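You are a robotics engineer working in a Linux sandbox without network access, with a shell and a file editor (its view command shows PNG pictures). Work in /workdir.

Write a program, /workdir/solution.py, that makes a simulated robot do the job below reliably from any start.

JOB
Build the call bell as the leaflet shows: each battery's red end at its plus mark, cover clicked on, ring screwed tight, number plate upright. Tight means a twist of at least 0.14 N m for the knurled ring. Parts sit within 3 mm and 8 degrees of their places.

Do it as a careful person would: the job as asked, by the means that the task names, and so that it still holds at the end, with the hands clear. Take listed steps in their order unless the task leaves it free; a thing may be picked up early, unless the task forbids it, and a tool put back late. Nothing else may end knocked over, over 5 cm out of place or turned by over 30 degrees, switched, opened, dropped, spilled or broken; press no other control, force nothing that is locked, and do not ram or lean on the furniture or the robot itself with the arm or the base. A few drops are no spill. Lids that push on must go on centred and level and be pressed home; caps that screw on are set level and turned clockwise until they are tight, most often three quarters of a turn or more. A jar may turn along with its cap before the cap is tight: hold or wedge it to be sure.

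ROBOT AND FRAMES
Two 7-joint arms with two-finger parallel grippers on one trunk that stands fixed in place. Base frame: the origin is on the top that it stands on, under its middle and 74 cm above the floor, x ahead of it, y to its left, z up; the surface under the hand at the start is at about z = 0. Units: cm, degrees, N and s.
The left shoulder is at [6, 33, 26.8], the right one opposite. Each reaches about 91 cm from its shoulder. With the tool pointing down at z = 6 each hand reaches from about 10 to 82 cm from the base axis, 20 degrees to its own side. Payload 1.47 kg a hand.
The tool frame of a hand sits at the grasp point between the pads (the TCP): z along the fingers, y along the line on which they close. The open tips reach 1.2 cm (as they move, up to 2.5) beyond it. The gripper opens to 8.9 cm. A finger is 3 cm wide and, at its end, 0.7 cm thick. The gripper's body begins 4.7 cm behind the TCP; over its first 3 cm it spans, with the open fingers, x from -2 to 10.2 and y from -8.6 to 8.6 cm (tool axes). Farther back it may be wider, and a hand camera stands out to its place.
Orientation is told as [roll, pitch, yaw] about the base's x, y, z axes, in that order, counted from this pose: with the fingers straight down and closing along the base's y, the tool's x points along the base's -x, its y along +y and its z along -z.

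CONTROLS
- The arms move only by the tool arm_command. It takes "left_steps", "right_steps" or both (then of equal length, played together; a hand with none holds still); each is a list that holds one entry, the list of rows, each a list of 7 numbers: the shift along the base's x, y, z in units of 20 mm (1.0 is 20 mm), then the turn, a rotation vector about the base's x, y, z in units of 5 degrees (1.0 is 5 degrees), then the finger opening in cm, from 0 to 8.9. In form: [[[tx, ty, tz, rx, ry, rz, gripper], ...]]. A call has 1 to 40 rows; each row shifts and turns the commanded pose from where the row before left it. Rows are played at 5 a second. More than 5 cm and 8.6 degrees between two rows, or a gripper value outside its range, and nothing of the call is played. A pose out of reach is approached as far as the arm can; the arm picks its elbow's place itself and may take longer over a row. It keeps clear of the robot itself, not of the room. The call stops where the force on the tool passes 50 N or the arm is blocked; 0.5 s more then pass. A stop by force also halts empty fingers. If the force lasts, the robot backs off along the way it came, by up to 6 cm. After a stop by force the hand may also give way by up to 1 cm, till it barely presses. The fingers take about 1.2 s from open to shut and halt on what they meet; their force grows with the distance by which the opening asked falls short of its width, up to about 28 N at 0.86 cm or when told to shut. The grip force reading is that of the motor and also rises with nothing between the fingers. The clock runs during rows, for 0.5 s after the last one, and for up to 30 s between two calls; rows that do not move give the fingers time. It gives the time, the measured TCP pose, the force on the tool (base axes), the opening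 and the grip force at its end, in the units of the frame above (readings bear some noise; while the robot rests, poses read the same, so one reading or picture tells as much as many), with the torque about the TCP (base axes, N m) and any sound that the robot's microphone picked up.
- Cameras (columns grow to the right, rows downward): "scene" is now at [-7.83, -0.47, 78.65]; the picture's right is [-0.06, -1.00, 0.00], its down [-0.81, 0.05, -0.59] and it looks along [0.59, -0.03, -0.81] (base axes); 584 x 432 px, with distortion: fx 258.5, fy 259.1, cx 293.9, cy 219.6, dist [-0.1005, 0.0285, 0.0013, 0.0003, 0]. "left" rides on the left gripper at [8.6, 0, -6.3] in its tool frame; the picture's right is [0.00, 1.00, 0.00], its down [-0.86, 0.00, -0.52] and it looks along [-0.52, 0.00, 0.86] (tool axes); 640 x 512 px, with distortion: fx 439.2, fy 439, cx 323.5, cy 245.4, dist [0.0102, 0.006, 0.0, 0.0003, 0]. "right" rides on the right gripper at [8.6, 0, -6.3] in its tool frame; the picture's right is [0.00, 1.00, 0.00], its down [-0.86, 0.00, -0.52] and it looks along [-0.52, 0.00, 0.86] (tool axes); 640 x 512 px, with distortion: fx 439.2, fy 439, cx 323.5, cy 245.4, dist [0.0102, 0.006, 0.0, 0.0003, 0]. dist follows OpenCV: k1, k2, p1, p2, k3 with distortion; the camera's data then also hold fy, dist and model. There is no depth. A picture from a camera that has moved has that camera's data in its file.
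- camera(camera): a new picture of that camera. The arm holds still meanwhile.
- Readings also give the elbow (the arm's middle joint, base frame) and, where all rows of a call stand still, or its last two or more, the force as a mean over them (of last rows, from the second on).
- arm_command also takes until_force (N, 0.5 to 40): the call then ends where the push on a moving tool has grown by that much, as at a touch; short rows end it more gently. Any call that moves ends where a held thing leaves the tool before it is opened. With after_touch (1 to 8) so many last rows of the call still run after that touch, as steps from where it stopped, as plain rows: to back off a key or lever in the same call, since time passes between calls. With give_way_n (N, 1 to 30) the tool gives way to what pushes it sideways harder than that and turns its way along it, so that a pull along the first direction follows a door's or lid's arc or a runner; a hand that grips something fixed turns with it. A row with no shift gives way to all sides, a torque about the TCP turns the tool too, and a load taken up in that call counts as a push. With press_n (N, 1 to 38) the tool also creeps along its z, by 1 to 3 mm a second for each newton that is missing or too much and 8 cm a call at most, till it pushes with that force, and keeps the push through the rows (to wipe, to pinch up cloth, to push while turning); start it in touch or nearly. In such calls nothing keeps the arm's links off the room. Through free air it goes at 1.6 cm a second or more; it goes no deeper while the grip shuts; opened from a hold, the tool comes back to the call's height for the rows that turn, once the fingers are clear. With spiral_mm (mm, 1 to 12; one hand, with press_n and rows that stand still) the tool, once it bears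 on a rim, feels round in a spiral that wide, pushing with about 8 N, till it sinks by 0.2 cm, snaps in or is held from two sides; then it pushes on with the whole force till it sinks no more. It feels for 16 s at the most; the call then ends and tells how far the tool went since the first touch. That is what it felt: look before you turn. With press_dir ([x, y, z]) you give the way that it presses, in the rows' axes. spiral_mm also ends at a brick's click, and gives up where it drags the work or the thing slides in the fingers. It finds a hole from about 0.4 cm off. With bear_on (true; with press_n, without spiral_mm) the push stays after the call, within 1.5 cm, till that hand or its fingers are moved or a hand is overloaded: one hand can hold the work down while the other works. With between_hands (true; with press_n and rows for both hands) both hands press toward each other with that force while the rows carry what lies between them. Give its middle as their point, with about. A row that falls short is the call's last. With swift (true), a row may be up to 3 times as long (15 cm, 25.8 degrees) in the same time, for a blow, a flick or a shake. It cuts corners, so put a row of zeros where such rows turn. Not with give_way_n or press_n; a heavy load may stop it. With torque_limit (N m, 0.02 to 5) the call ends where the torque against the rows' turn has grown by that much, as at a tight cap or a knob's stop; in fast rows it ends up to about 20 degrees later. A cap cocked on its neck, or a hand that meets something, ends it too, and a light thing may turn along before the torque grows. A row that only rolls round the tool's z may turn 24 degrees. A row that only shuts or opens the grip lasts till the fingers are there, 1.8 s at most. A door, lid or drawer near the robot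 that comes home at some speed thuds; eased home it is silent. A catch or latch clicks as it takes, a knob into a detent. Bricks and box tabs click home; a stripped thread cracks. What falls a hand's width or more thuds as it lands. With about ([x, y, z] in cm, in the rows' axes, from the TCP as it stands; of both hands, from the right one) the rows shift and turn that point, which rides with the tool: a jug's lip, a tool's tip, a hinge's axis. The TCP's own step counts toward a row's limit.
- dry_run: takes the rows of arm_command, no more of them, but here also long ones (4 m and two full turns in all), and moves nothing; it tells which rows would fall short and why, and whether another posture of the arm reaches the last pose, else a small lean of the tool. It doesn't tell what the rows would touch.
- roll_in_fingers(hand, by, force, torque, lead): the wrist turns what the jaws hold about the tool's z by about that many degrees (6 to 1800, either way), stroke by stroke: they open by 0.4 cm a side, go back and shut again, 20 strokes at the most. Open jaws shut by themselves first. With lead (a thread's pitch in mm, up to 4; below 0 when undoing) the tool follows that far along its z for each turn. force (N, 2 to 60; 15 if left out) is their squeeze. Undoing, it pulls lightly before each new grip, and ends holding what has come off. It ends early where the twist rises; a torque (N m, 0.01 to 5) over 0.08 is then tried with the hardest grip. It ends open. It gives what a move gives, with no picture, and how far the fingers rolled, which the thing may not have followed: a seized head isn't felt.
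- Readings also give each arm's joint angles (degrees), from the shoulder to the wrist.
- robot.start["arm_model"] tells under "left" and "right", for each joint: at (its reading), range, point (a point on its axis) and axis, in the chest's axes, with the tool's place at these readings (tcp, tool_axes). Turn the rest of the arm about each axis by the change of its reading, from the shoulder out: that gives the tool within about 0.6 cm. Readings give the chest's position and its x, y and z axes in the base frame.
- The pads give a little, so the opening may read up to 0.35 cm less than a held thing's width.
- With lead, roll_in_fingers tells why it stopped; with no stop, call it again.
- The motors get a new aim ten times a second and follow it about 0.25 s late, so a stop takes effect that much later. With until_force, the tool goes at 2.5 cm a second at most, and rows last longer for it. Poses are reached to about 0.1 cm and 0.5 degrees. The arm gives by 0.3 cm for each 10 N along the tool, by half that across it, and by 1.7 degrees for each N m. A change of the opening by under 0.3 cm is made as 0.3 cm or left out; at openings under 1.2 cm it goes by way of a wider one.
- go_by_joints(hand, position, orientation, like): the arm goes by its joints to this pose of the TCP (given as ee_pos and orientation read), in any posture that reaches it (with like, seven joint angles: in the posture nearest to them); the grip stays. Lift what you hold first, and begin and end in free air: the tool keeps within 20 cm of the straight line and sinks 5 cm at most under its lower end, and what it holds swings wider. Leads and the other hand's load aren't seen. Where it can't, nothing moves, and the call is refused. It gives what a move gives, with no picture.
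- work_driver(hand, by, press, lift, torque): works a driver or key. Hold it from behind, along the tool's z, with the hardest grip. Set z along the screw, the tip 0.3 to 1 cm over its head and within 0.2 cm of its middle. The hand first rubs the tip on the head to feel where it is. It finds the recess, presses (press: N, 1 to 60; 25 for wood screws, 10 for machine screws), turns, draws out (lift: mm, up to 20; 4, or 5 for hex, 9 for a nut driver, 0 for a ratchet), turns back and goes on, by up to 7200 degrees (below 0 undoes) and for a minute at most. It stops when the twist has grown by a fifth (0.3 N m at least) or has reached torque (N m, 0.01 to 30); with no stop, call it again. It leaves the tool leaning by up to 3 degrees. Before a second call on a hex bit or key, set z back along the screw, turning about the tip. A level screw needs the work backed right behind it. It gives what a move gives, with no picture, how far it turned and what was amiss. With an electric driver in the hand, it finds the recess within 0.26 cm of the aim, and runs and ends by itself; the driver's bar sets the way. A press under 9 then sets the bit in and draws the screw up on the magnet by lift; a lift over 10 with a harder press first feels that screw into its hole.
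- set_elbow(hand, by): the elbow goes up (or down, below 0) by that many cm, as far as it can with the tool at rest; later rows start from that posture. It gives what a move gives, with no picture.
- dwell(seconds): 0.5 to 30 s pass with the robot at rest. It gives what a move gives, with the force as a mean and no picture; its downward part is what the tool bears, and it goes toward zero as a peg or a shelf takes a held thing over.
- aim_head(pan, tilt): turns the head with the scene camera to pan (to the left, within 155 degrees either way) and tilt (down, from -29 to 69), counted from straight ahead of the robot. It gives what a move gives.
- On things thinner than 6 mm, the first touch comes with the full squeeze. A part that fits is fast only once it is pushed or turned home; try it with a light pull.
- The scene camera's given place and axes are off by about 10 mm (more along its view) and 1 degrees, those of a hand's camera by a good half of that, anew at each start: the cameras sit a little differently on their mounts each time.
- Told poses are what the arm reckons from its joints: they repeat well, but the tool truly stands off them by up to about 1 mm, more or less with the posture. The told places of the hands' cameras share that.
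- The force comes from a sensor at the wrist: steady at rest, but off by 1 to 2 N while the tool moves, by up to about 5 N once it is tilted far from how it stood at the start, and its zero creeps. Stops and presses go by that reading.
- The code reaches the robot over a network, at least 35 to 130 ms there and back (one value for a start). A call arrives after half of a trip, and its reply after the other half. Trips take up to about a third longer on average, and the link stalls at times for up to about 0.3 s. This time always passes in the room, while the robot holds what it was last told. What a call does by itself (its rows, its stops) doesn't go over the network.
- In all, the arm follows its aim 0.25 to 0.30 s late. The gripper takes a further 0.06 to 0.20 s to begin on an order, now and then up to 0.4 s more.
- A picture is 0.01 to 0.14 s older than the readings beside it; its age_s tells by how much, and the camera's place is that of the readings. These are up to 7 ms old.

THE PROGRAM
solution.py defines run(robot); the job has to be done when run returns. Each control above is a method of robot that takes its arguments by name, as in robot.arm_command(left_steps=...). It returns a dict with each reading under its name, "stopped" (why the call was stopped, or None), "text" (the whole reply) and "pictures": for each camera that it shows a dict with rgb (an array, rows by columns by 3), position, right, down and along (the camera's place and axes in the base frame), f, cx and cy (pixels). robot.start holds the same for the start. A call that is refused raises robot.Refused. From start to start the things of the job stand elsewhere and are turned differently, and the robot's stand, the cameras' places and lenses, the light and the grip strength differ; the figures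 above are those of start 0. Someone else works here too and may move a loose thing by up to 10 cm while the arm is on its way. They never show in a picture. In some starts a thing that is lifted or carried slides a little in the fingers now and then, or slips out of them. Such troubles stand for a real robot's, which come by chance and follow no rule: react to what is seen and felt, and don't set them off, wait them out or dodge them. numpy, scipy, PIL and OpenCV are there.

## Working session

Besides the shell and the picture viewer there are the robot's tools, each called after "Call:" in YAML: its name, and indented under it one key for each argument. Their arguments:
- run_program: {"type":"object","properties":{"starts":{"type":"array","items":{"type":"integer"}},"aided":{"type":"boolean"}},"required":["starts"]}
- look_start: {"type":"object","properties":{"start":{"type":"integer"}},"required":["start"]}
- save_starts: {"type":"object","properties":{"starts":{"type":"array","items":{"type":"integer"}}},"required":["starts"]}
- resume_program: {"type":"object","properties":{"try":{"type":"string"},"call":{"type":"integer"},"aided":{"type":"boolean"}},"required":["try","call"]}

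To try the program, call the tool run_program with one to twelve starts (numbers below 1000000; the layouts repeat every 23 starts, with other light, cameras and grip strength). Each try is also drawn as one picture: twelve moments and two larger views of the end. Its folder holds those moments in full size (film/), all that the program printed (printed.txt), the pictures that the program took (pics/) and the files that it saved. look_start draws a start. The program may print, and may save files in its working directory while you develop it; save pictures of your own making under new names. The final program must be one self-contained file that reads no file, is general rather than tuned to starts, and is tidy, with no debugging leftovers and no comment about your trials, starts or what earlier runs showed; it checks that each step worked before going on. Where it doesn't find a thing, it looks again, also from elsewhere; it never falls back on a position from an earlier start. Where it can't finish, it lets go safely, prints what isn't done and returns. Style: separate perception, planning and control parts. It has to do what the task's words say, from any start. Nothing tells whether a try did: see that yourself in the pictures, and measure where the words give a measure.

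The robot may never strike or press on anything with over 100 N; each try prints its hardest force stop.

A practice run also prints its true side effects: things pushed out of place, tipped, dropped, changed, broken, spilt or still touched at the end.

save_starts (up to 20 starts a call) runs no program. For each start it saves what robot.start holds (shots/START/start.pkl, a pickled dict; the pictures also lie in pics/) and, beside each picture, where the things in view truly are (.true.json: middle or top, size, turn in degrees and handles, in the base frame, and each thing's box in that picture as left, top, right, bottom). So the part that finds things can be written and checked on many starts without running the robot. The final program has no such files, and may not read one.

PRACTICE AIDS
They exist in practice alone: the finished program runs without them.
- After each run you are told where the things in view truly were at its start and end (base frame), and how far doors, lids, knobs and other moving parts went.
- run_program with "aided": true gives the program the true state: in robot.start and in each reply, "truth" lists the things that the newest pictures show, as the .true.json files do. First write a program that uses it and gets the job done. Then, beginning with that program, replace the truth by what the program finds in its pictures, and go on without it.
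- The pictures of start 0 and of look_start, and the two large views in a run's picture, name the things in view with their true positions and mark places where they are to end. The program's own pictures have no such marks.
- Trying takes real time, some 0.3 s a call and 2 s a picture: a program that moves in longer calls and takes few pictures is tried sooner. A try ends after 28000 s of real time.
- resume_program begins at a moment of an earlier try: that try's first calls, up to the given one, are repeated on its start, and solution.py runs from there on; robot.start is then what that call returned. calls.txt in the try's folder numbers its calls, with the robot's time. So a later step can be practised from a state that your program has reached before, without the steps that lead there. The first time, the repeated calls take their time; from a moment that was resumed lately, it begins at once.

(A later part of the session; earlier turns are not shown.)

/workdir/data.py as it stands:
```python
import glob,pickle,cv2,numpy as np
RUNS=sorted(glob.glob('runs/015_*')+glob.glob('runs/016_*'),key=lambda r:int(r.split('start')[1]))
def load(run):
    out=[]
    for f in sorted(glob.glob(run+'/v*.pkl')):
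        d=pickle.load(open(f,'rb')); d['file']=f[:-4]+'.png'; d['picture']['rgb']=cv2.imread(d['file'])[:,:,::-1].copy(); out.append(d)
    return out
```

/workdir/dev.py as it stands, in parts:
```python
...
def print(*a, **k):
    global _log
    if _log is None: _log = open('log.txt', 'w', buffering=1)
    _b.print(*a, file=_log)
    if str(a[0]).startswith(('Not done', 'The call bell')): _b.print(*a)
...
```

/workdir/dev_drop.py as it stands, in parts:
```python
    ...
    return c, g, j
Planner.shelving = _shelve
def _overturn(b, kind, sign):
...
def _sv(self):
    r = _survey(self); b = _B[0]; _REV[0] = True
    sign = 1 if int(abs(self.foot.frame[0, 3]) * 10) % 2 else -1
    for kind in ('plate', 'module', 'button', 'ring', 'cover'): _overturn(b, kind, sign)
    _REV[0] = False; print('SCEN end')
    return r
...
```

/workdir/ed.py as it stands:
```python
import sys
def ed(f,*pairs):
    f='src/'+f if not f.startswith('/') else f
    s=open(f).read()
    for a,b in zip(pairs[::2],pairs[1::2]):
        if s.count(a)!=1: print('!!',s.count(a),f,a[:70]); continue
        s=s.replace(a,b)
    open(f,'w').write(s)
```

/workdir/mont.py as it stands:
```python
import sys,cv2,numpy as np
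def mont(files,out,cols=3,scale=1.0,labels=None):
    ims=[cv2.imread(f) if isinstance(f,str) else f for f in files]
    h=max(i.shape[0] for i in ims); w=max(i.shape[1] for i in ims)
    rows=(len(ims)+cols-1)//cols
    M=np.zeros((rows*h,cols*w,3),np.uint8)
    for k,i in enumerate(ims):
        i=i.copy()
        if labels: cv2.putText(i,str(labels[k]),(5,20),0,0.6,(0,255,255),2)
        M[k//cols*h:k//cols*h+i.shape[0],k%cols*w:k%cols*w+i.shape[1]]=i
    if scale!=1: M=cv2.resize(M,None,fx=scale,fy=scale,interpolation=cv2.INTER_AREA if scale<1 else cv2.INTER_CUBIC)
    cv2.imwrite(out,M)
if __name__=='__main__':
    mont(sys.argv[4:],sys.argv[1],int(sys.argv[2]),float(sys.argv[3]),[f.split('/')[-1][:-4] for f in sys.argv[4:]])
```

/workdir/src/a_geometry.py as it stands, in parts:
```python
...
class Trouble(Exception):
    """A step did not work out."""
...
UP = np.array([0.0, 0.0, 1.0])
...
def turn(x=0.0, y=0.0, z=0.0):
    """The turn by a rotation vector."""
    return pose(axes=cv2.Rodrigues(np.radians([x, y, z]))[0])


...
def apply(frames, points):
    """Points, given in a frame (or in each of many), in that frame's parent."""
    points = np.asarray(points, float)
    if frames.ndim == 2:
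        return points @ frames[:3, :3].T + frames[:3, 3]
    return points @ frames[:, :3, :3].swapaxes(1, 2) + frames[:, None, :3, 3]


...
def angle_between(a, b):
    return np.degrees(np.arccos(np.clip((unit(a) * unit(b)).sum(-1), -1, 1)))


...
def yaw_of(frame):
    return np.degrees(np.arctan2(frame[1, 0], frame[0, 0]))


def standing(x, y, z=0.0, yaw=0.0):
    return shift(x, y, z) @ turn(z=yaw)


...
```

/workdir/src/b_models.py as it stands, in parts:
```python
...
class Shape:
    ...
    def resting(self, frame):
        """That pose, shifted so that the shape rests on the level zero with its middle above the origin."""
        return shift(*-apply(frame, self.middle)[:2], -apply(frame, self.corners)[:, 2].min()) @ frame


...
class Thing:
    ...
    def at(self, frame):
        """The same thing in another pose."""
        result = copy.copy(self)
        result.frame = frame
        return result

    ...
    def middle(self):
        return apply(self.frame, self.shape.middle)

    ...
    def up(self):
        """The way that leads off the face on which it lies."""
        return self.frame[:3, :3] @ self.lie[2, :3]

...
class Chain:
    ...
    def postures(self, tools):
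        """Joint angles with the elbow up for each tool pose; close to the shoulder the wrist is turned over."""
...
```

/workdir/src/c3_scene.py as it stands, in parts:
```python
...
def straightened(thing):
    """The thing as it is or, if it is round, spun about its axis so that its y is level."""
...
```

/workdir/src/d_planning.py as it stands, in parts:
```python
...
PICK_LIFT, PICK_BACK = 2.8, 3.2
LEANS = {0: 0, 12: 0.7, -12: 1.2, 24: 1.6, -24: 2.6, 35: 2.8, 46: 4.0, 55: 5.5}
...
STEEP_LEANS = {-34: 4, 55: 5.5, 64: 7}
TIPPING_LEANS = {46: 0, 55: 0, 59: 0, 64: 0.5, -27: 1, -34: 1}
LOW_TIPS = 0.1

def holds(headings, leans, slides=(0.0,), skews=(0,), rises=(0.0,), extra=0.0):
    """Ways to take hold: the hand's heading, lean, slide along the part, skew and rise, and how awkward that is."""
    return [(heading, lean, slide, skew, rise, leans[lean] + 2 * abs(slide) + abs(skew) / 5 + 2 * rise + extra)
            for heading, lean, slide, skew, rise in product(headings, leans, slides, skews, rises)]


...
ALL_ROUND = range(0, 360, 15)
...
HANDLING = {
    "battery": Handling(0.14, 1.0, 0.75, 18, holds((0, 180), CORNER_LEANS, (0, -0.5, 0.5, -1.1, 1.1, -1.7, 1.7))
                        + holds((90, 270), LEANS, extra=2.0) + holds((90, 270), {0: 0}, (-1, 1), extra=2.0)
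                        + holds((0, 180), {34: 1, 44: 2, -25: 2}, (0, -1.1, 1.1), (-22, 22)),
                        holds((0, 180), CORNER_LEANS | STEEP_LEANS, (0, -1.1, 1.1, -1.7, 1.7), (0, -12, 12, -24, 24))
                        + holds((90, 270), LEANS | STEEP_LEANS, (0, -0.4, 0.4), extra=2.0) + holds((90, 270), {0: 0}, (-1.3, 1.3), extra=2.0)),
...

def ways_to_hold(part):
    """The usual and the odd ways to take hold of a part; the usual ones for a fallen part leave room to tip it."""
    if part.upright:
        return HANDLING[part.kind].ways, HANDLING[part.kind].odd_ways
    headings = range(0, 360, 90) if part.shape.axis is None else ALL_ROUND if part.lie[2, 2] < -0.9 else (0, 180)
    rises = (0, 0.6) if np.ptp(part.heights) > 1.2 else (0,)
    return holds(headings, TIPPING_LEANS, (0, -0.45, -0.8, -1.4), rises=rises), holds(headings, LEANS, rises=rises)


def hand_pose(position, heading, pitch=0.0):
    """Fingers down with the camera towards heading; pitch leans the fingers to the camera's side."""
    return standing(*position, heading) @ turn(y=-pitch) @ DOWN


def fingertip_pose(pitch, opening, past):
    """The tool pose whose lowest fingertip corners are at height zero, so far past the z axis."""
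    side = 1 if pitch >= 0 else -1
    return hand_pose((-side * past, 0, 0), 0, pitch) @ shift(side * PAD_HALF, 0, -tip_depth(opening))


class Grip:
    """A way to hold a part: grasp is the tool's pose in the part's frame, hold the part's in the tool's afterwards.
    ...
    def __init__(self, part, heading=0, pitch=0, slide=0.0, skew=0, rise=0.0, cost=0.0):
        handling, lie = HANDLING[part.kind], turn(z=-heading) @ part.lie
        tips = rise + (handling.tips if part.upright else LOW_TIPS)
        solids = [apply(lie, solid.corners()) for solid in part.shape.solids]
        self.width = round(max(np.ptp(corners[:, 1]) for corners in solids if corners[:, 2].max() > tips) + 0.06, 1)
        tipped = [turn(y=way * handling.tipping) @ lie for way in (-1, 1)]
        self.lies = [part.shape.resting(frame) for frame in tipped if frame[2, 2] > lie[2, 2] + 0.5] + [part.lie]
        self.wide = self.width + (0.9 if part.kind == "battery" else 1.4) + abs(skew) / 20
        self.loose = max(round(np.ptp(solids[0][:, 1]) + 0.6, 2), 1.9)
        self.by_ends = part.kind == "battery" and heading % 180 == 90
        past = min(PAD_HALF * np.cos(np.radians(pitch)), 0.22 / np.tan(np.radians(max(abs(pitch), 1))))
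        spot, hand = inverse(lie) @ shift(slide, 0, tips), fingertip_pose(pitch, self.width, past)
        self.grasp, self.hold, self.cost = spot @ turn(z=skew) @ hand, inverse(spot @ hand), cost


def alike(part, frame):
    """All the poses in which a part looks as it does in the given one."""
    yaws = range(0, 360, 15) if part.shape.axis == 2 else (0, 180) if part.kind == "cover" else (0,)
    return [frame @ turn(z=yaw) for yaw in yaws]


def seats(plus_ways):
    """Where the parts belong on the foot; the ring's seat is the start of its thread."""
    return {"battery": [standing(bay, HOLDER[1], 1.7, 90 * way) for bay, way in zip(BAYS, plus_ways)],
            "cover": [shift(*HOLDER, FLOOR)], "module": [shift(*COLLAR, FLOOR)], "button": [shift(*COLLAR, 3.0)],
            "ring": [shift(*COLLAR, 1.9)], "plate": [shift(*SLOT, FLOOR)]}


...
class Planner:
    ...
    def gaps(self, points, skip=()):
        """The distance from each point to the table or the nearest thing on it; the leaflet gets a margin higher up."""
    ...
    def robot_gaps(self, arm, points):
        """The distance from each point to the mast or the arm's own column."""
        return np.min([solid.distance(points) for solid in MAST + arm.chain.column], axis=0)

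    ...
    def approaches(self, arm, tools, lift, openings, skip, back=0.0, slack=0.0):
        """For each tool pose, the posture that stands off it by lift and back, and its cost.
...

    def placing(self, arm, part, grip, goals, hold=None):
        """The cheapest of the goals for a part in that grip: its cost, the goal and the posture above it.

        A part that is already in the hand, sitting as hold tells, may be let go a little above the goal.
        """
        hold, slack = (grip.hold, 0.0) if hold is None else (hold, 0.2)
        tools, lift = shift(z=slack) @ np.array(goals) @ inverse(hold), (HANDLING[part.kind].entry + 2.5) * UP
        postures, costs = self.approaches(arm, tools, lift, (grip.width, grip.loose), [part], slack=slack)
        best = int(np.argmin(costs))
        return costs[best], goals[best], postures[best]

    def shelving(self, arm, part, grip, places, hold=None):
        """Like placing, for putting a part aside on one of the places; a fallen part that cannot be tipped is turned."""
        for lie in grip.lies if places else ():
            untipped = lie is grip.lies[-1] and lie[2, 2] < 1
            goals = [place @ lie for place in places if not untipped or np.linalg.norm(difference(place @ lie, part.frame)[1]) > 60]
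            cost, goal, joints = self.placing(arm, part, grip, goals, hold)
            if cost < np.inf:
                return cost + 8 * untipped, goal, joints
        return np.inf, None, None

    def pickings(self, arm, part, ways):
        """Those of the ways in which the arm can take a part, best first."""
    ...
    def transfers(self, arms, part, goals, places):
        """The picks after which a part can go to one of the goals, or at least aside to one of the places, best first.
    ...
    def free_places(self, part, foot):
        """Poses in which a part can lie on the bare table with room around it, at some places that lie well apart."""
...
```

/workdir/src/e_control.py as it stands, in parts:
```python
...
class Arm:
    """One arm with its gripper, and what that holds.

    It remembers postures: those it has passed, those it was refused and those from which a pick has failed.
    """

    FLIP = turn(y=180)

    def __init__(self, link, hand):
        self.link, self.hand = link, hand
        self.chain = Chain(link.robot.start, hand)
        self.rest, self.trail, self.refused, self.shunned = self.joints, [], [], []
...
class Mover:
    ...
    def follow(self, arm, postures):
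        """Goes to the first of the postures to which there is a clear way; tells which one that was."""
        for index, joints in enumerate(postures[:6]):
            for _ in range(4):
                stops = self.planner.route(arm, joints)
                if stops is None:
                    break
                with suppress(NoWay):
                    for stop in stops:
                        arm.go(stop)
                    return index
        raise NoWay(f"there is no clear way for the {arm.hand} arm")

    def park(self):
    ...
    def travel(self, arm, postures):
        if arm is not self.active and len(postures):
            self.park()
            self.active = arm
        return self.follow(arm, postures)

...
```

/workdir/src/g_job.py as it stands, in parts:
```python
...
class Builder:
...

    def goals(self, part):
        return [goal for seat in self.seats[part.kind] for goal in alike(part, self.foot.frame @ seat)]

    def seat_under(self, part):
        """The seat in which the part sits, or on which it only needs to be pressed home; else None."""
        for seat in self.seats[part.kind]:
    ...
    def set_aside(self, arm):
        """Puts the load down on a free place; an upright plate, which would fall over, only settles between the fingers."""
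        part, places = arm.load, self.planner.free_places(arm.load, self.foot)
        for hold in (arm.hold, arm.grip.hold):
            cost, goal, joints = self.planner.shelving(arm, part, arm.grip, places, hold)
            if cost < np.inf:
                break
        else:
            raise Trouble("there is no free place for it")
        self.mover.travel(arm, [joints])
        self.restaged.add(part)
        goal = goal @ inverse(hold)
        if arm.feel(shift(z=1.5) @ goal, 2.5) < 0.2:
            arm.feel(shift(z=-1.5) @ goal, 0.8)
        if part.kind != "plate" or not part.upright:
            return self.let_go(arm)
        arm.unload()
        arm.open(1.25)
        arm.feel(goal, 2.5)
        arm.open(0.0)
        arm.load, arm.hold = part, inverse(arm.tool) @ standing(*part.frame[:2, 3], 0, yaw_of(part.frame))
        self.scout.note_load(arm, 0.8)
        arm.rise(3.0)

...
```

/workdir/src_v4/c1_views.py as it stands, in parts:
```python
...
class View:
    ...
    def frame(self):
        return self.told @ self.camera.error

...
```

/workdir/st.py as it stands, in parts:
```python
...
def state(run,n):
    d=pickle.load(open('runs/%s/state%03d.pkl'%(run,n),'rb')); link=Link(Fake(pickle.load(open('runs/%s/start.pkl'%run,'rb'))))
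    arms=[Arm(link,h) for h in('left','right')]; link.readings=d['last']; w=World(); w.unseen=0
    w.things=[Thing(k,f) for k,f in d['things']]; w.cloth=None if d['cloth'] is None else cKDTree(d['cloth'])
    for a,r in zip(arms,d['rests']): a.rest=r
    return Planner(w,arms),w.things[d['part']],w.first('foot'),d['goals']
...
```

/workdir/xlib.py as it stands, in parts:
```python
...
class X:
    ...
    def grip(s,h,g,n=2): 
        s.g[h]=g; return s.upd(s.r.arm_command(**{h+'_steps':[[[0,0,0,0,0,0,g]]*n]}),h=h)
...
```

```bash
cd /workdir && cat lab.py | head -30; cat > e40.py <<'E'
from st import *
r,n=sys.argv[1].split(':'); P,part,foot,goals=state(r,int(n)); pl=P.free_places(part,foot)
print([(t.kind,t.middle.round().tolist(),round(yaw_of(t.frame))) for t in P.world.things])
lie=part.lie
for i in range(0,len(pl),8):
    row=[]
    for p in pl[i:i+8]:
        part.frame=p@lie
        best={}
        for arm in P.arms:
            ps=[k for k in P.pickings(arm,part,ways_to_hold(part)[0]) if len(k.grip.lies)>1]
            best[arm.hand[0]]=len(ps)
        row.append('%4d:%d/%d'%(np.degrees(np.arctan2(part.frame[1,2],part.frame[0,2])),best['l'],best['r']))
    print(p[:2,3],' '.join(row))
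part.frame=pl[0]@lie
for way in ways_to_hold(part)[0]:
    g=Grip(part,*way)
    if len(g.lies)>1:
        print(way,[round(P.placing(a,part,g,[p@g.lies[0] for p in pl])[0],1) for a in P.arms],[round(P.placing(a,part,g,goals)[0],1) for a in P.arms])
E
OMP_NUM_THREADS=1 python e40.py 026_start26:704
```

```text
import sys,time
from data import *
from mont import mont
_src=''.join(open(f).read() for f in sorted(glob.glob('src/*.py')))
exec(compile(_src,'ALL','exec')); open('ALL','w').write(_src)
np.set_printoptions(precision=2,suppress=True,linewidth=200)
exec(open('collect.py').read().split('def run')[0])
def tool_of(l,h): return pose(l[h+'_ee_pos'],Rotation.from_euler('xyz',l[h+'_orientation'],degrees=True).as_matrix())@turn(y=180)
def session(run):
    D=load(run); cams={}; V=[]; T=[]; st=pickle.load(open(run+'/start.pkl','rb')); ch={h:Chain(st,h) for h in('left','right')}
    for d in D:
        c=d['camera']; l=d['last']
        cams.setdefault(c,Camera(None if c=='scene' else inverse(tool_of(l,c))@told_pose(d['picture']))); v=View(cams[c],d['picture'],l.get(c+'_grip_width')); v.robot_bodies=[b for h in ch for b in ch[h].bodies(np.array(l[h+'_joint angles']))[:1 if h==c else None]]+[m.corners() for m in MAST]; v.tag=d['tag']; v.name=c; v.file=d['file']; v.last=l; V.append(v)
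        for t in d['truth'] or []:
            if not any(u['name']==t['name'] and np.linalg.norm(np.subtract(u['centre'],t['centre']))<1 for u in T): T.append(t)
    return cams,V,T
def draw(view,things,others=(),box=None,zoom=2,gamma=.7,size=None):
    im=cv2.imread(view.file); 
    if box is None:
        c=view.project(things[0].middle); r=size or int(things[0].shape.reach*view.focal[0]/np.linalg.norm(things[0].middle-view.eye)*1.2); box=(int(c[0]-r),int(c[1]-r),2*r,2*r); zoom=zoom*190/(2*r)
    M=np.array([[zoom,0,(.5-box[0])*zoom-.5],[0,zoom,(.5-box[1])*zoom-.5]])
    im=cv2.warpAffine((255*(im/255.)**gamma).astype(np.uint8),M,(int(box[2]*zoom),int(box[3]*zoom)),flags=cv2.INTER_CUBIC)
    for t in things:
        P,_=outline(t,view,[o for o in list(others)+list(things) if o is not t])
        for u in view.project(apply(t.frame,P))@M[:,:2].T+M[:,2]: cv2.circle(im,tuple(int(x*16) for x in u),16,(255,255,0),-1,cv2.LINE_AA,4)
    return im

import re
def replay(run):
    """session with the cameras calibrated as in the log"""
[('leaflet', [53.0, -13.0, 13.0], 180), ('foot', [49.0, 17.0, 1.0], 175), ('battery board', [31.0, 14.0, 0.0], -176), ('parts board', [71.0, 17.0, 1.0], -176), ('ring', [34.0, 30.0, 3.0], -3), ('plate', [54.0, 30.0, 0.0], -140)]
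[50.  4.]   -5:39/38   39:39/8   84:22/8  129:17/17  174:39/38 -140:39/8  -95:22/8  -50:17/17
[42. 30.]   -5:48/14   39:73/22   84:61/17  129:54/8  174:48/14 -140:73/22  -95:61/17  -50:54/8
[44.  8.]   -5:52/48   39:32/8   84:18/7  129:27/25  174:52/48 -140:32/8  -95:18/7  -50:27/25
[58.  4.]   -5:44/41   39:16/0   84:36/0  129:16/16  174:44/41 -140:16/0  -95:36/0  -50:16/16
[34. 30.]   -5:54/0   39:63/14   84:75/20  129:48/23  174:54/0 -140:63/14  -95:75/20  -50:48/23
[26. 30.]   -5:44/16   39:61/0   84:76/23  129:27/26  174:44/16 -140:61/0  -95:76/23  -50:27/26
[66.  2.]   -5:0/0   39:0/0   84:32/0  129:24/14  174:0/0 -140:0/0  -95:32/0  -50:24/14
(0, 46, 0, 0, 0, 0.0) [np.float64(inf), np.float64(inf)] [np.float64(inf), np.float64(inf)]
(0, 46, 0, 0, 0.6, 1.2) [np.float64(inf), np.float64(inf)] [np.float64(inf), np.float64(inf)]
(0, 46, -0.45, 0, 0, 0.9) [np.float64(inf), np.float64(inf)] [np.float64(inf), np.float64(inf)]
(0, 46, -0.45, 0, 0.6, 2.1) [np.float64(inf), np.float64(inf)] [np.float64(inf), np.float64(inf)]
(0, 46, -0.8, 0, 0, 1.6) [np.float64(inf), np.float64(inf)] [np.float64(1.7), np.float64(2.0)]
(0, 46, -0.8, 0, 0.6, 2.8) [np.float64(inf), np.float64(inf)] [np.float64(1.7), np.float64(2.0)]
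(0, 46, -1.4, 0, 0, 2.8) [np.float64(inf), np.float64(inf)] [np.float64(1.4), np.float64(1.6)]
(0, 46, -1.4, 0, 0.6, 4.0) [np.float64(inf), np.float64(inf)] [np.float64(1.4), np.float64(1.6)]
(0, 55, 0, 0, 0, 0.0) [np.float64(inf), np.float64(inf)] [np.float64(2.6), np.float64(3.0)]
(0, 55, 0, 0, 0.6, 1.2) [np.float64(inf), np.float64(inf)] [np.float64(2.7), np.float64(3.0)]
(0, 55, -0.45, 0, 0, 0.9) [np.float64(inf), np.float64(inf)] [np.float64(0.7), np.float64(1.1)]
(0, 55, -0.45, 0, 0.6, 2.1) [np.float64(inf), np.float64(inf)] [np.float64(0.8), np.float64(1.1)]
(0, 55, -0.8, 0, 0, 1.6) [np.float64(2.1), np.float64(2.7)] [np.float64(0.6), np.float64(0.9)]
(0, 55, -0.8, 0, 0.6, 2.8) [np.float64(2.1), np.float64(2.7)] [np.float64(0.6), np.float64(0.9)]
(0, 55, -1.4, 0, 0, 2.8) [np.float64(1.0), np.float64(1.6)] [np.float64(0.4), np.float64(0.6)]
(0, 55, -1.4, 0, 0.6, 4.0) [np.float64(1.0), np.float64(1.6)] [np.float64(0.4), np.float64(0.6)]
(0, 59, 0, 0, 0, 0.0) [np.float64(inf), np.float64(inf)] [np.float64(1.6), np.float64(2.0)]
(0, 59, 0, 0, 0.6, 1.2) [np.float64(inf), np.float64(inf)] [np.float64(1.6), np.float64(2.0)]
(0, 59, -0.45, 0, 0, 0.9) [np.float64(2.7), np.float64(3.4)] [np.float64(0.5), np.float64(0.9)]
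(0, 59, -0.45, 0, 0.6, 2.1) [np.float64(2.7), np.float64(3.4)] [np.float64(0.5), np.float64(0.9)]
(0, 59, -0.8, 0, 0, 1.6) [np.float64(0.8), np.float64(1.5)] [np.float64(0.3), np.float64(0.7)]
(0, 59, -0.8, 0, 0.6, 2.8) [np.float64(0.8), np.float64(1.5)] [np.float64(0.3), np.float64(0.7)]
(0, 59, -1.4, 0, 0, 2.8) [np.float64(0.4), np.float64(1.1)] [np.float64(0.3), np.float64(0.6)]
(0, 59, -1.4, 0, 0.6, 4.0) [np.float64(0.4), np.float64(1.1)] [np.float64(0.3), np.float64(0.6)]
(0, 64, 0, 0, 0, 0.5) [np.float64(inf), np.float64(inf)] [np.float64(0.3), np.float64(0.9)]
(0, 64, 0, 0, 0.6, 1.7) [np.float64(inf), np.float64(inf)] [np.float64(0.3), np.float64(0.9)]
(0, 64, -0.45, 0, 0, 1.4) [np.float64(1.0), np.float64(1.5)] [np.float64(0.3), np.float64(0.7)]
(0, 64, -0.45, 0, 0.6, 2.5999999999999996) [np.float64(1.0), np.float64(1.6)] [np.float64(0.3), np.float64(0.6)]
(0, 64, -0.8, 0, 0, 2.1) [np.float64(0.4), np.float64(0.9)] [np.float64(0.3), np.float64(0.6)]
(0, 64, -0.8, 0, 0.6, 3.3) [np.float64(0.4), np.float64(1.0)] [np.float64(0.3), np.float64(0.6)]
(0, 64, -1.4, 0, 0, 3.3) [np.float64(0.2), np.float64(0.9)] [np.float64(0.3), np.float64(0.6)]
(0, 64, -1.4, 0, 0.6, 4.5) [np.float64(0.2), np.float64(0.8)] [np.float64(0.3), np.float64(0.6)]
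(0, -27, 0, 0, 0, 1.0) [np.float64(inf), np.float64(inf)] [np.float64(inf), np.float64(inf)]
(0, -27, 0, 0, 0.6, 2.2) [np.float64(inf), np.float64(inf)] [np.float64(inf), np.float64(inf)]
(0, -27, -0.45, 0, 0, 1.9) [np.float64(inf), np.float64(inf)] [np.float64(inf), np.float64(inf)]
(0, -27, -0.45, 0, 0.6, 3.0999999999999996) [np.float64(inf), np.float64(inf)] [np.float64(inf), np.float64(inf)]
(0, -27, -0.8, 0, 0, 2.6) [np.float64(inf), np.float64(inf)] [np.float64(inf), np.float64(inf)]
(0, -27, -0.8, 0, 0.6, 3.8) [np.float64(inf), np.float64(inf)] [np.float64(inf), np.float64(inf)]
(0, -27, -1.4, 0, 0, 3.8) [np.float64(inf), np.float64(inf)] [np.float64(inf), np.float64(inf)]
(0, -27, -1.4, 0, 0.6, 5.0) [np.float64(inf), np.float64(inf)] [np.float64(inf), np.float64(inf)]
(0, -34, 0, 0, 0, 1.0) [np.float64(inf), np.float64(inf)] [np.float64(inf), np.float64(inf)]
(0, -34, 0, 0, 0.6, 2.2) [np.float64(inf), np.float64(inf)] [np.float64(inf), np.float64(inf)]
(0, -34, -0.45, 0, 0, 1.9) [np.float64(inf), np.float64(inf)] [np.float64(inf), np.float64(inf)]
(0, -34, -0.45, 0, 0.6, 3.0999999999999996) [np.float64(inf), np.float64(inf)] [np.float64(inf), np.float64(inf)]
(0, -34, -0.8, 0, 0, 2.6) [np.float64(inf), np.float64(inf)] [np.float64(inf), np.float64(inf)]
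(0, -34, -0.8, 0, 0.6, 3.8) [np.float64(inf), np.float64(inf)] [np.float64(inf), np.float64(inf)]
(0, -34, -1.4, 0, 0, 3.8) [np.float64(inf), np.float64(inf)] [np.float64(inf), np.float64(inf)]
(0, -34, -1.4, 0, 0.6, 5.0) [np.float64(inf), np.float64(inf)] [np.float64(inf), np.float64(inf)]
(180, 46, 0, 0, 0, 0.0) [np.float64(inf), np.float64(inf)] [np.float64(inf), np.float64(inf)]
(180, 46, 0, 0, 0.6, 1.2) [np.float64(inf), np.float64(inf)] [np.float64(inf), np.float64(inf)]
(180, 46, -0.45, 0, 0, 0.9) [np.float64(inf), np.float64(inf)] [np.float64(inf), np.float64(inf)]
(180, 46, -0.45, 0, 0.6, 2.1) [np.float64(inf), np.float64(inf)] [np.float64(inf), np.float64(inf)]
(180, 46, -0.8, 0, 0, 1.6) [np.float64(inf), np.float64(inf)] [np.float64(inf), np.float64(inf)]
(180, 46, -0.8, 0, 0.6, 2.8) [np.float64(inf), np.float64(inf)] [np.float64(inf), np.float64(inf)]
(180, 46, -1.4, 0, 0, 2.8) [np.float64(inf), np.float64(inf)] [np.float64(inf), np.float64(inf)]
(180, 46, -1.4, 0, 0.6, 4.0) [np.float64(inf), np.float64(inf)] [np.float64(inf), np.float64(inf)]
(180, 55, 0, 0, 0, 0.0) [np.float64(inf), np.float64(inf)] [np.float64(inf), np.float64(inf)]
(180, 55, 0, 0, 0.6, 1.2) [np.float64(inf), np.float64(inf)] [np.float64(inf), np.float64(inf)]
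(180, 55, -0.45, 0, 0, 0.9) [np.float64(inf), np.float64(inf)] [np.float64(inf), np.float64(inf)]
(180, 55, -0.45, 0, 0.6, 2.1) [np.float64(inf), np.float64(inf)] [np.float64(inf), np.float64(inf)]
(180, 55, -0.8, 0, 0, 1.6) [np.float64(inf), np.float64(inf)] [np.float64(inf), np.float64(inf)]
(180, 55, -0.8, 0, 0.6, 2.8) [np.float64(inf), np.float64(inf)] [np.float64(inf), np.float64(inf)]
(180, 55, -1.4, 0, 0, 2.8) [np.float64(inf), np.float64(inf)] [np.float64(inf), np.float64(inf)]
(180, 55, -1.4, 0, 0.6, 4.0) [np.float64(inf), np.float64(inf)] [np.float64(inf), np.float64(inf)]
(180, 59, 0, 0, 0, 0.0) [np.float64(inf), np.float64(inf)] [np.float64(inf), np.float64(inf)]
(180, 59, 0, 0, 0.6, 1.2) [np.float64(inf), np.float64(inf)] [np.float64(inf), np.float64(inf)]
(180, 59, -0.45, 0, 0, 0.9) [np.float64(inf), np.float64(inf)] [np.float64(inf), np.float64(inf)]
(180, 59, -0.45, 0, 0.6, 2.1) [np.float64(inf), np.float64(inf)] [np.float64(inf), np.float64(inf)]
(180, 59, -0.8, 0, 0, 1.6) [np.float64(inf), np.float64(inf)] [np.float64(inf), np.float64(inf)]
(180, 59, -0.8, 0, 0.6, 2.8) [np.float64(inf), np.float64(inf)] [np.float64(inf), np.float64(inf)]
(180, 59, -1.4, 0, 0, 2.8) [np.float64(inf), np.float64(inf)] [np.float64(inf), np.float64(inf)]
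(180, 59, -1.4, 0, 0.6, 4.0) [np.float64(inf), np.float64(inf)] [np.float64(inf), np.float64(inf)]
(180, 64, 0, 0, 0, 0.5) [np.float64(inf), np.float64(inf)] [np.float64(inf), np.float64(inf)]
(180, 64, 0, 0, 0.6, 1.7) [np.float64(inf), np.float64(inf)] [np.float64(inf), np.float64(inf)]
(180, 64, -0.45, 0, 0, 1.4) [np.float64(inf), np.float64(inf)] [np.float64(inf), np.float64(inf)]
(180, 64, -0.45, 0, 0.6, 2.5999999999999996) [np.float64(inf), np.float64(inf)] [np.float64(inf), np.float64(inf)]
(180, 64, -0.8, 0, 0, 2.1) [np.float64(inf), np.float64(inf)] [np.float64(inf), np.float64(inf)]
(180, 64, -0.8, 0, 0.6, 3.3) [np.float64(inf), np.float64(inf)] [np.float64(inf), np.float64(inf)]
(180, 64, -1.4, 0, 0, 3.3) [np.float64(inf), np.float64(inf)] [np.float64(inf), np.float64(inf)]
(180, 64, -1.4, 0, 0.6, 4.5) [np.float64(inf), np.float64(inf)] [np.float64(inf), np.float64(inf)]
(180, -27, 0, 0, 0, 1.0) [np.float64(inf), np.float64(inf)] [np.float64(inf), np.float64(inf)]
(180, -27, 0, 0, 0.6, 2.2) [np.float64(inf), np.float64(inf)] [np.float64(inf), np.float64(inf)]
(180, -27, -0.45, 0, 0, 1.9) [np.float64(inf), np.float64(inf)] [np.float64(inf), np.float64(inf)]
(180, -27, -0.45, 0, 0.6, 3.0999999999999996) [np.float64(inf), np.float64(inf)] [np.float64(inf), np.float64(inf)]
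(180, -27, -0.8, 0, 0, 2.6) [np.float64(inf), np.float64(inf)] [np.float64(inf), np.float64(inf)]
(180, -27, -0.8, 0, 0.6, 3.8) [np.float64(inf), np.float64(inf)] [np.float64(inf), np.float64(inf)]
(180, -27, -1.4, 0, 0, 3.8) [np.float64(inf), np.float64(inf)] [np.float64(inf), np.float64(inf)]
(180, -27, -1.4, 0, 0.6, 5.0) [np.float64(inf), np.float64(inf)] [np.float64(inf), np.float64(inf)]
(180, -34, 0, 0, 0, 1.0) [np.float64(inf), np.float64(inf)] [np.float64(inf), np.float64(inf)]
(180, -34, 0, 0, 0.6, 2.2) [np.float64(inf), np.float64(inf)] [np.float64(inf), np.float64(inf)]
(180, -34, -0.45, 0, 0, 1.9) [np.float64(inf), np.float64(inf)] [np.float64(inf), np.float64(inf)]
(180, -34, -0.45, 0, 0.6, 3.0999999999999996) [np.float64(inf), np.float64(inf)] [np.float64(inf), np.float64(inf)]
(180, -34, -0.8, 0, 0, 2.6) [np.float64(inf), np.float64(inf)] [np.float64(inf), np.float64(inf)]
(180, -34, -0.8, 0, 0.6, 3.8) [np.float64(inf), np.float64(inf)] [np.float64(inf), np.float64(inf)]
(180, -34, -1.4, 0, 0, 3.8) [np.float64(inf), np.float64(inf)] [np.float64(inf), np.float64(inf)]
(180, -34, -1.4, 0, 0.6, 5.0) [np.float64(inf), np.float64(inf)] [np.float64(inf), np.float64(inf)]
```

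```bash
cd /workdir && grep -n "def pin_down" -A48 src/c3_scene.py; grep -n "def sightings" -A30 src/c*.py | cut -d- -f3- | head -60; grep -n "def yaw_of" -A6 src/a_geometry.py
```

```text
187:def pin_down(thing, views, others, seats=()):
188-    """Fits a part to close views, starting from its pose; returns its score in each view.
189-
190-    A pose that is level, on the table, a board or one of the seats, is preferred if it fits about as well.
191-    """
192-    supports = [other for other in others if other.kind == "foot" and other.distance(thing.middle) < 3.5]
193-    apart = [other for other in others if other not in supports]
194-    share, best = free_fit(thing, views, others, supports)
195-    levels = [seat[2, 3] for seat in seats if np.linalg.norm((seat - best.frame)[:2, 3]) < 0.5]
196-    on_foot = levels or any(foot.distance(np.r_[best.middle[:2], best.heights.min()]) < 0.3 for foot in supports)
197-    frame = levelled(best, levels if on_foot else LEVELS)
198-    if frame is not None:
199-        flat = thing.at(frame)
200-        flat_share = fit_edges(flat, views, others, (0.3, 0.3, 0.04, 0.05, 0.05, 3), (4, 3, 2, 1.5)).mean()
201-        print("   level %.2f %.2f tilt %.1f" % (flat_share, share, angle_between(best.frame[:3, 2], UP)))  # DEV
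202-        if flat_share > share - 0.12:
203-            best = flat
204-        elif -0.15 < flat.middle[2] - best.middle[2] < (0.15 if on_foot else np.inf):
205-            best = thing.at(frame)
206-    thing.frame = shift(z=max(0.0, -best.heights.min())) @ straightened(best).frame
207-    return np.array([Search(thing, [view], apart, supports).score(best) for view in views])
208-
209-
210-def take_imprint(part, view, others, doubt):
211-    """Fits a held part whose place along the pads is in doubt, and notes every edge that it shows between them."""
212-    across, part.imprint = view.tool[:3, 1], None
213-    along = unit(np.cross(across, UP))
214-    level = np.c_[along, across, np.cross(along, across)]
215-    if doubt > 0.3:
216-        part.frame = Search(part, [view], ()).refine(part.frame, (doubt, 0.02, 0.02, 0, 0.3, 0), 15, axes=level).frame
217-    share = fit_edges(part, [view], others, (0.12, 0.05, 0.004, 0.1, 0.4, 0.3), (6, 4, 2, 1.5), level)[0]
218-    edges, direction = edge_pixels(view)
219-    pixels, normals = np.argwhere(edges)[:, ::-1], np.c_[np.cos(direction[edges]), np.sin(direction[edges])]
220-    inside = part.hides(view.eye, view.eye + 30 * view.rays(pixels), 0.06)
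221-    points, turned = outline(part, view, (), 2.0)
222-    covered = ~view.shows(apply(part.frame, points), others)
223-    points, turned = points[covered], turned[covered]
224-    if inside.any():
225-        pixels, normals = pixels[inside][::1 + inside.sum() // 500], normals[inside][::1 + inside.sum() // 500]
226-        pixels, found = nearest_edges(view, pixels, normals, 1.5)
227-        track = view.eye + np.arange(4, 18, 0.05)[:, None] * view.rays(pixels)[:, None]
228-        spots = track[np.arange(len(track)), np.maximum(part.distance(track), 0).argmin(1)]
229-        found &= view.shows(spots, others)
230-        points, turned = np.r_[points, apply(inverse(part.frame), spots[found])], np.r_[turned, normals[found]]
231-    part.imprint = points, turned
232-    print("   imprint", part.kind, "%.2f" % share, len(points), (np.abs(turned[:, 1]) > 0.5).sum())  # DEV
233-
234-
235-def imprint_match(part, view):
src/c3_scene.py:28:def sightings(thing, views, others, allowed, levels, count):
    """Poses in which the views may show a thing, best first; one that is astray may be in any lie that it can keep."""
    finds = []
    for lie in thing.shape.lies[int(thing.kind == "plate"):None if thing.astray else 1]:
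        search = Search(thing, views, others, fallen=thing.astray)
        finds += search.find([shift(z=level) @ lie for level in levels], allowed, count)
    return sorted(finds, key=lambda find: -find.score)


def search_for(thing, views, others, allowed=within_reach, levels=LEVELS):
    """The convincing finds of a thing that stands on the table or, if it is a part, at one of the levels; best first."""
    found = []
    for find in sightings(thing, views, others, allowed, levels if thing.kind in PARTS else [0.0], 4):
        if find.score > CONVINCING - 0.15 * (thing.kind == "leaflet") and all(
                np.linalg.norm(find.middle - other.middle) > 0.55 * thing.shape.reach for other in found):
            found.append(find)
    return found


def find_boards(views, others):
    """The two boards: of all that look like one, the best two that do not overlap."""
    pairs = [(a, b) for a in search_for(Thing("battery board"), views, others) + [None]
             for b in search_for(Thing("parts board"), views, others) + [None]
             if a is None or b is None or np.linalg.norm(a.middle - b.middle) > 14]
    boards = [board for board in max(pairs, key=lambda pair: sum(b.score for b in pair if b)) if board]
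    for board in boards:
        fit_edges(board, views, others, ON_TABLE)
    return boards


def face_cradles(board, views, others):
95:def yaw_of(frame):
96-    return np.degrees(np.arctan2(frame[1, 0], frame[0, 0]))
97-
98-
99-def standing(x, y, z=0.0, yaw=0.0):
100-    return shift(x, y, z) @ turn(z=yaw)
101-
```

```bash
cd /workdir && cp -r src src_v5 && cat > p1.py <<'E'
from ed import ed
ed('d_planning.py',
'''def ways_to_hold(part):
    """The usual and the odd ways to take hold of a part; the usual ones for a fallen part leave room to tip it."""
    if part.upright:
        return HANDLING[part.kind].ways, HANDLING[part.kind].odd_ways
    headings = range(0, 360, 90) if part.shape.axis is None else ALL_ROUND if part.lie[2, 2] < -0.9 else (0, 180)
    rises = (0, 0.6) if np.ptp(part.heights) > 1.2 else (0,)
    return holds(headings, TIPPING_LEANS, (0, -0.45, -0.8, -1.4), rises=rises), holds(headings, LEANS, rises=rises)
''','''def ways_to_hold(part):
    """The usual and the odd ways to take hold of a part; in the usual ones for a fallen part, the hand can tip it."""
    if part.upright:
        return HANDLING[part.kind].ways, HANDLING[part.kind].odd_ways
    if part.lie[2, 2] > -0.9:
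        ahead, back = [footward(part.lie)], [footward(part.lie) + 180]
    else:
        ahead = back = ALL_ROUND[::1 if part.shape.axis else 6]
    rises = (0, 0.6) if np.ptp(part.heights) > 1.2 else (0,)
    return (holds(ahead, FORWARD_LEANS, -TIPPING_SLIDES, rises=rises) + holds(back, BACKWARD_LEANS, TIPPING_SLIDES, rises=rises),
            holds({*ahead, *back}, LEANS, rises=rises))


def footward(frame):
    """The heading from the top to the bottom of a part that lies on its side."""
    return round(yaw_of(frame @ turn(y=90)))
''',
'''TIPPING_LEANS = {46: 0, 55: 0, 59: 0, 64: 0.5, -27: 1, -34: 1}
''','''FORWARD_LEANS, BACKWARD_LEANS = {46: 0, 55: 0, 59: 0, 64: 0.5}, {-27: 1, -34: 1}
TIPPING_SLIDES = np.array([0, 0.45, 0.8, 1.4])
''',
'''        tipped = [turn(y=way * handling.tipping) @ lie for way in (-1, 1)]
        self.lies = [part.shape.resting(frame) for frame in tipped if frame[2, 2] > lie[2, 2] + 0.5] + [part.lie]
''','''        tipped = turn(y=np.sign(pitch) * handling.tipping) @ lie
        self.lies = [part.shape.resting(tipped)] * int(tipped[2, 2] > lie[2, 2] + 0.5) + [part.lie]
''',
'''    def placing(self, arm, part, grip, goals, hold=None):
''','''    def placing(self, arm, part, grip, goals, hold=None, charges=0.0):
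''',
'''        best = int(np.argmin(costs))
        return costs[best], goals[best], postures[best]
''','''        costs += charges
        best = int(np.argmin(costs))
        return costs[best], goals[best], postures[best]
''',
'''            cost, goal, joints = self.placing(arm, part, grip, goals, hold)
            if cost < np.inf:
                return cost + 8 * untipped, goal, joints
        return np.inf, None, None
''','''            charges = 8 * untipped + (np.minimum(self.righting(part, goals), 8) if abs(lie[2, 2]) < 0.5 else 0)
            cost, goal, joints = self.placing(arm, part, grip, goals, hold, charges)
            if cost < np.inf:
                return cost, goal, joints
        return np.inf, None, None

    def righting(self, part, frames):
        """For each pose of a part on its side, the cost of reaching for it with the lean that it takes to stand it up."""
        tools = [standing(*part.at(frame).middle[:2], 0.5, footward(frame)) @ fingertip_pose(59, 7.0, 1.0) for frame in frames]
        return np.min([self.approaches(arm, tools, PICK_LIFT * UP, (7.0,), [part], PICK_BACK)[1] for arm in self.arms], axis=0)
''')
E
python p1.py; cat > e41.py <<'E'
"""offline rehearsal of righting: python e41.py seed count"""
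from st import *
rng=np.random.default_rng(int(sys.argv[1])); files=sorted(glob.glob('runs/02[234]_*/state*.pkl')); out={}
for trial in range(int(sys.argv[2])):
    f=files[rng.integers(len(files))]; P,part,foot,goals=state(f.split('/')[1],int(f[-7:-4]))
    if part.kind=='battery' or len(sys.argv)>3 and part.kind not in sys.argv[3]: continue
    for a in P.arms: a.link.readings=dict(a.link.readings); a.link.readings[a.hand+'_joint angles']=a.rest
    k=rng.integers(1,len(part.shape.lies)); lie=part.shape.lies[k]; a0=part.middle.copy()
    for _ in range(200):
        xy=(a0+rng.random()*(foot.middle-a0))[:2]+rng.normal(0,5,2); ok=False
        for z in (0,1.0,1.35):
            part.frame=standing(*xy,z,rng.uniform(0,360))@lie; pts=apply(part.frame,part.shape.skin)
            if P.gaps(pts+.03*UP,[part]).min()>0 and P.gaps(np.array([[*xy,z]]),[part])[0]<.1 and abs(xy[1])<37 and min(P.robot_gaps(a,pts).min() for a in P.arms)>0: ok=True;break
        if ok: break
    s='%s %s lie%d (%.0f %.0f %.1f)'%(f[5:-4],part.kind,k,*xy,z); t=time.time(); res='loop'
    for step in range(6):
        pl=P.free_places(part,foot); plans=P.transfers(P.arms,part,goals,pl)
        if not plans: res='NOHOLD'; break
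        _,arm,grip,_=plans[0]; c=P.placing(arm,part,grip,goals,grip.hold)[0]; s+=' | %s%.0f'%(arm.hand[0],plans[0].cost)
        if c<(7 if step==0 and part.kind!='plate' else 99): res='ok%d'%step; break
        c,g,_=P.shelving(arm,part,grip,pl,grip.hold); part.frame=g; part.frame=straightened(part).frame; s+=' (%.0f %.0f t%.0f)'%(*part.middle[:2],angle_between(g[:3,2],UP))
    out.setdefault((part.kind,min(k,2)),[]).append(res)
    if res in('loop','NOHOLD','ok4','ok5'): print(s,res,'%.0fs'%(time.time()-t),flush=True)
for k in sorted(out): print(k[0],k[1],' '.join(sorted(out[k])))
E
export OMP_NUM_THREADS=1; (timeout 550 python e41.py 1 90 > o1.txt 2>&1 & timeout 550 python e41.py 2 90 > o2.txt 2>&1; wait); cat o1.txt o2.txt
```

```text
024_start13/state316 plate lie2 (53 3 1.4) NOHOLD 0s
024_start7/state182 module lie2 (52 20 0.0) NOHOLD 0s
023_start14/state316 plate lie2 (32 27 1.4) NOHOLD 0s
023_start14/state316 plate lie2 (31 26 1.4) NOHOLD 0s
023_start25/state426 plate lie2 (32 19 1.0) NOHOLD 0s
023_start41/state372 plate lie1 (29 36 0.0) | l23 (18 -14 t90) | l22 (18 -14 t90) | l22 (18 -14 t90) | l22 (18 -14 t90) | l22 (18 -14 t90) | l22 (18 -14 t90) loop 60s
024_start15/state458 ring lie2 (60 12 0.0) NOHOLD 1s
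```

```bash
cd /workdir && cat > p1.py <<'E'
from ed import ed
ed('d_planning.py',
'''    if part.lie[2, 2] > -0.9:
        ahead, back = [footward(part.lie)], [footward(part.lie) + 180]
    else:
        ahead = back = ALL_ROUND[::1 if part.shape.axis else 6]
    rises = (0, 0.6) if np.ptp(part.heights) > 1.2 else (0,)
    return (holds(ahead, FORWARD_LEANS, -TIPPING_SLIDES, rises=rises) + holds(back, BACKWARD_LEANS, TIPPING_SLIDES, rises=rises),
            holds({*ahead, *back}, LEANS, rises=rises))
''','''    height = np.ptp(part.heights)
    rises = (0, 0.6) if height > 1.2 else (0,)
    if part.lie[2, 2] > -0.9:
        ahead, left, back, right = footward(part.lie) + np.arange(0, 360, 90)[:, None]
        odd = holds([*ahead, *back], LEANS, rises=rises) + holds([*left, *right], LEANS, rises=[max(height - 1.7, 0)])
    else:
        ahead = back = ALL_ROUND[::1 if part.shape.axis else 6]
        odd = holds(ahead, LEANS, rises=rises)
    usual = holds(ahead, FORWARD_LEANS, -TIPPING_SLIDES, rises=rises) + holds(back, BACKWARD_LEANS, TIPPING_SLIDES, rises=rises)
    return usual, odd
''')
E
python p1.py; sed -i "s/    if res in('loop','NOHOLD','ok4','ok5'): print/    print/" e41.py; export OMP_NUM_THREADS=1; (timeout 560 python e41.py 3 90 > o1.txt 2>&1 & timeout 560 python e41.py 4 90 > o2.txt 2>&1; wait); cat o1.txt o2.txt | grep -v " ok[01] " | cut -c1-200; cat o1.txt o2.txt | awk '{print $2, $(NF-1)}' | sort | uniq -c
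```

```text
024_start19/state284 plate lie1 (49 21 0.0) | l20 (70 30 t90) | l19 (54 30 t90) | l20 (70 30 t90) | l19 (54 30 t90) | l19 (70 30 t90) | l19 (54 30 t90) loop 70s
023_start41/state372 plate lie1 (24 31 0.0) | l25 (18 -14 t90) | l22 (18 -14 t90) | l22 (18 -14 t90) | l22 (18 -14 t90) | l22 (18 -14 t90) | l22 (18 -14 t90) loop 73s
      5 button ok0
      6 button ok1
      2 cover ok0
      5 cover ok1
      3 module ok0
      5 module ok1
      2 plate loop
      6 plate ok0
      3 plate ok1
      2 ring ok0
      7 ring ok1
```

```bash
cd /workdir && cat > p1.py <<'E'
from ed import ed
ed('d_planning.py',
'''(0, 180) if part.kind == "cover" else (0,)''','''(0,) if part.kind == "battery" else (0, 180)''')
ed('g_job.py',
'''    def goals(self, part):
        return [goal for seat in self.seats[part.kind] for goal in alike(part, self.foot.frame @ seat)]
''','''    def goals(self, part):
        """The poses in which a part may go in; the plate keeps its front to the front as long as that is known."""
        goals = [goal for seat in self.seats[part.kind] for goal in alike(part, self.foot.frame @ seat)]
        return goals[:1] if part.kind == "plate" and not part.astray else goals
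''',
'''        for hold in (arm.hold, arm.grip.hold):
            cost, goal, joints = self.planner.shelving(arm, part, arm.grip, places, hold)
            if cost < np.inf:
                break
        else:
            raise Trouble("there is no free place for it")
        self.mover.travel(arm, [joints])
''','''        for hold in (arm.hold, arm.hold, arm.hold, arm.grip.hold):
            cost, goal, joints = self.planner.shelving(arm, part, arm.grip, places, hold)
            with suppress(NoWay):
                self.mover.travel(arm, [joints] if cost < np.inf else [])
                break
        else:
            raise Trouble("there is no free place for it")
''')
ed('e_control.py',
'''                    return index
        raise NoWay''','''                    return index
            arm.shunned.append(joints)
        raise NoWay''',
'''those it has passed, those it was refused and those from which a pick has failed.''',
'''those it has passed, those it was refused, and those it shuns since they led to nothing.''')
E
python p1.py; export OMP_NUM_THREADS=1; (timeout 400 python e41.py 3 200 plate > o1.txt 2>&1 & timeout 400 python e41.py 4 200 plate > o2.txt 2>&1; wait); cat o1.txt o2.txt | grep -v " ok[01] " | cut -c1-200; cat o1.txt o2.txt | awk '{print $2, $(NF-1)}' | sort | uniq -c
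```

```text
023_start9/state378 plate lie1 (60 16 1.0) | l19 (52 30 t90) | l20 (52 30 t90) | l20 (52 30 t90) | l20 (52 30 t90) | l20 (52 30 t90) | l20 (52 30 t90) loop 67s
024_start17/state298 plate lie1 (62 1 1.0) | l19 (56 28 t90) | l19 (52 22 t90) | l19 (64 28 t90) | l19 (52 22 t90) | l19 (64 28 t90) | l19 (52 22 t90) loop 68s
023_start9/state378 plate lie1 (60 -5 0.0) NOHOLD 0s
023_start14/state316 plate lie1 (39 36 1.0) | l21 (48 -14 t90) | r28 (60 -4 t90) | r22 (60 -4 t90) | r28 (60 -4 t90) | r22 (60 -4 t90) | r28 (60 -4 t90) loop 51s
023_start41/state303 plate lie1 (36 33 1.0) | l21 (18 -14 t90) | l22 (18 -14 t90) | l22 (18 -14 t90) | l22 (18 -14 t90) | l22 (18 -14 t90) | l22 (18 -14 t90) loop 70s
023_start14/state316 plate lie1 (37 21 0.0) | l22 (48 -14 t90) | r28 (60 -4 t90) | r22 (60 -4 t90) | r28 (60 -4 t90) | r22 (60 -4 t90) | r28 (60 -4 t90) loop 44s
023_start14/state316 plate lie1 (35 35 1.0) | l22 (48 -14 t90) | r28 (60 -4 t90) | r22 (60 -4 t90) | r28 (60 -4 t90) | r22 (60 -4 t90) | r28 (60 -4 t90) loop 49s
023_start28/state352 plate lie2 (14 0 1.4) NOHOLD 0s
023_start9/state378 plate lie1 (55 5 0.0) | l22 (52 30 t90) | l20 (52 30 t90) | l20 (52 30 t90) | l20 (52 30 t90) | l20 (52 30 t90) | l20 (52 30 t90) loop 55s
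023_start14/state316 plate lie1 (37 31 1.0) | l27 (36 20 t90) | l23 (48 -14 t90) | r28 (60 -4 t90) | r22 (60 -4 t90) | r28 (60 -4 t90) | r22 (60 -4 t90) loop 35s
024_start19/state284 plate lie1 (63 10 1.0) | l19 (54 30 t90) | l19 (70 30 t90) | l19 (54 30 t90) | l19 (70 30 t90) | l19 (54 30 t90) | l19 (70 30 t90) loop 57s
      1 1 ok0
      1 1 ok1
      2 2 ok1
      2 plate NOHOLD
      9 plate loop
     20 plate ok0
     14 plate ok1
```

```bash
cd /workdir && sed -i "s/^    k=rng.integers(1,len/    goals=alike(part,goals[0]); k=rng.integers(1,len/" e41.py; export OMP_NUM_THREADS=1; (timeout 300 python e41.py 3 200 plate > o1.txt 2>&1 & timeout 300 python e41.py 4 200 plate > o2.txt 2>&1; wait); cat o1.txt o2.txt | grep -v " ok[01] " | cut -c1-200; cat o1.txt o2.txt | awk '{print $2, $(NF-1)}' | sort | uniq -c
```

```text
023_start9/state378 plate lie1 (60 -5 0.0) NOHOLD 0s
023_start28/state352 plate lie2 (14 0 1.4) NOHOLD 0s
023_start14/state316 plate lie1 (37 31 1.0) | l27 (36 20 t90) | l23 (48 -14 t90) | r7 ok2 8s
      2 1 ok1
      2 2 ok1
      2 plate NOHOLD
     27 plate ok0
     15 plate ok1
      1 plate ok2
```

```bash
cd /workdir && sed -i "s/holds(headings, TIPPING_LEANS/holds(headings, FORWARD_LEANS | BACKWARD_LEANS/; s/for kind in ('plate', 'module', 'button', 'ring', 'cover')/for kind in ('plate', 'ring', 'cover')/" dev_drop.py && sed -i "s/^Planner.shelving = _shelve/Planner.shelving = _shelve\n_righting = Planner.righting\nPlanner.righting = lambda self, part, frames: np.zeros(len(frames)) if _REV[0] else _righting(self, part, frames)/" dev_drop.py && OMP_NUM_THREADS=1 python sim.py 3 2>&1 | tail -3 && cat src/*.py dev.py dev_drop.py > solution.py && python -m py_compile solution.py
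```

```text
 3 ok bat:l25 bat:l25 cov:l0 mod:l0 but:l12 rin:l0 pla:l12 legs 84 short  24s
```

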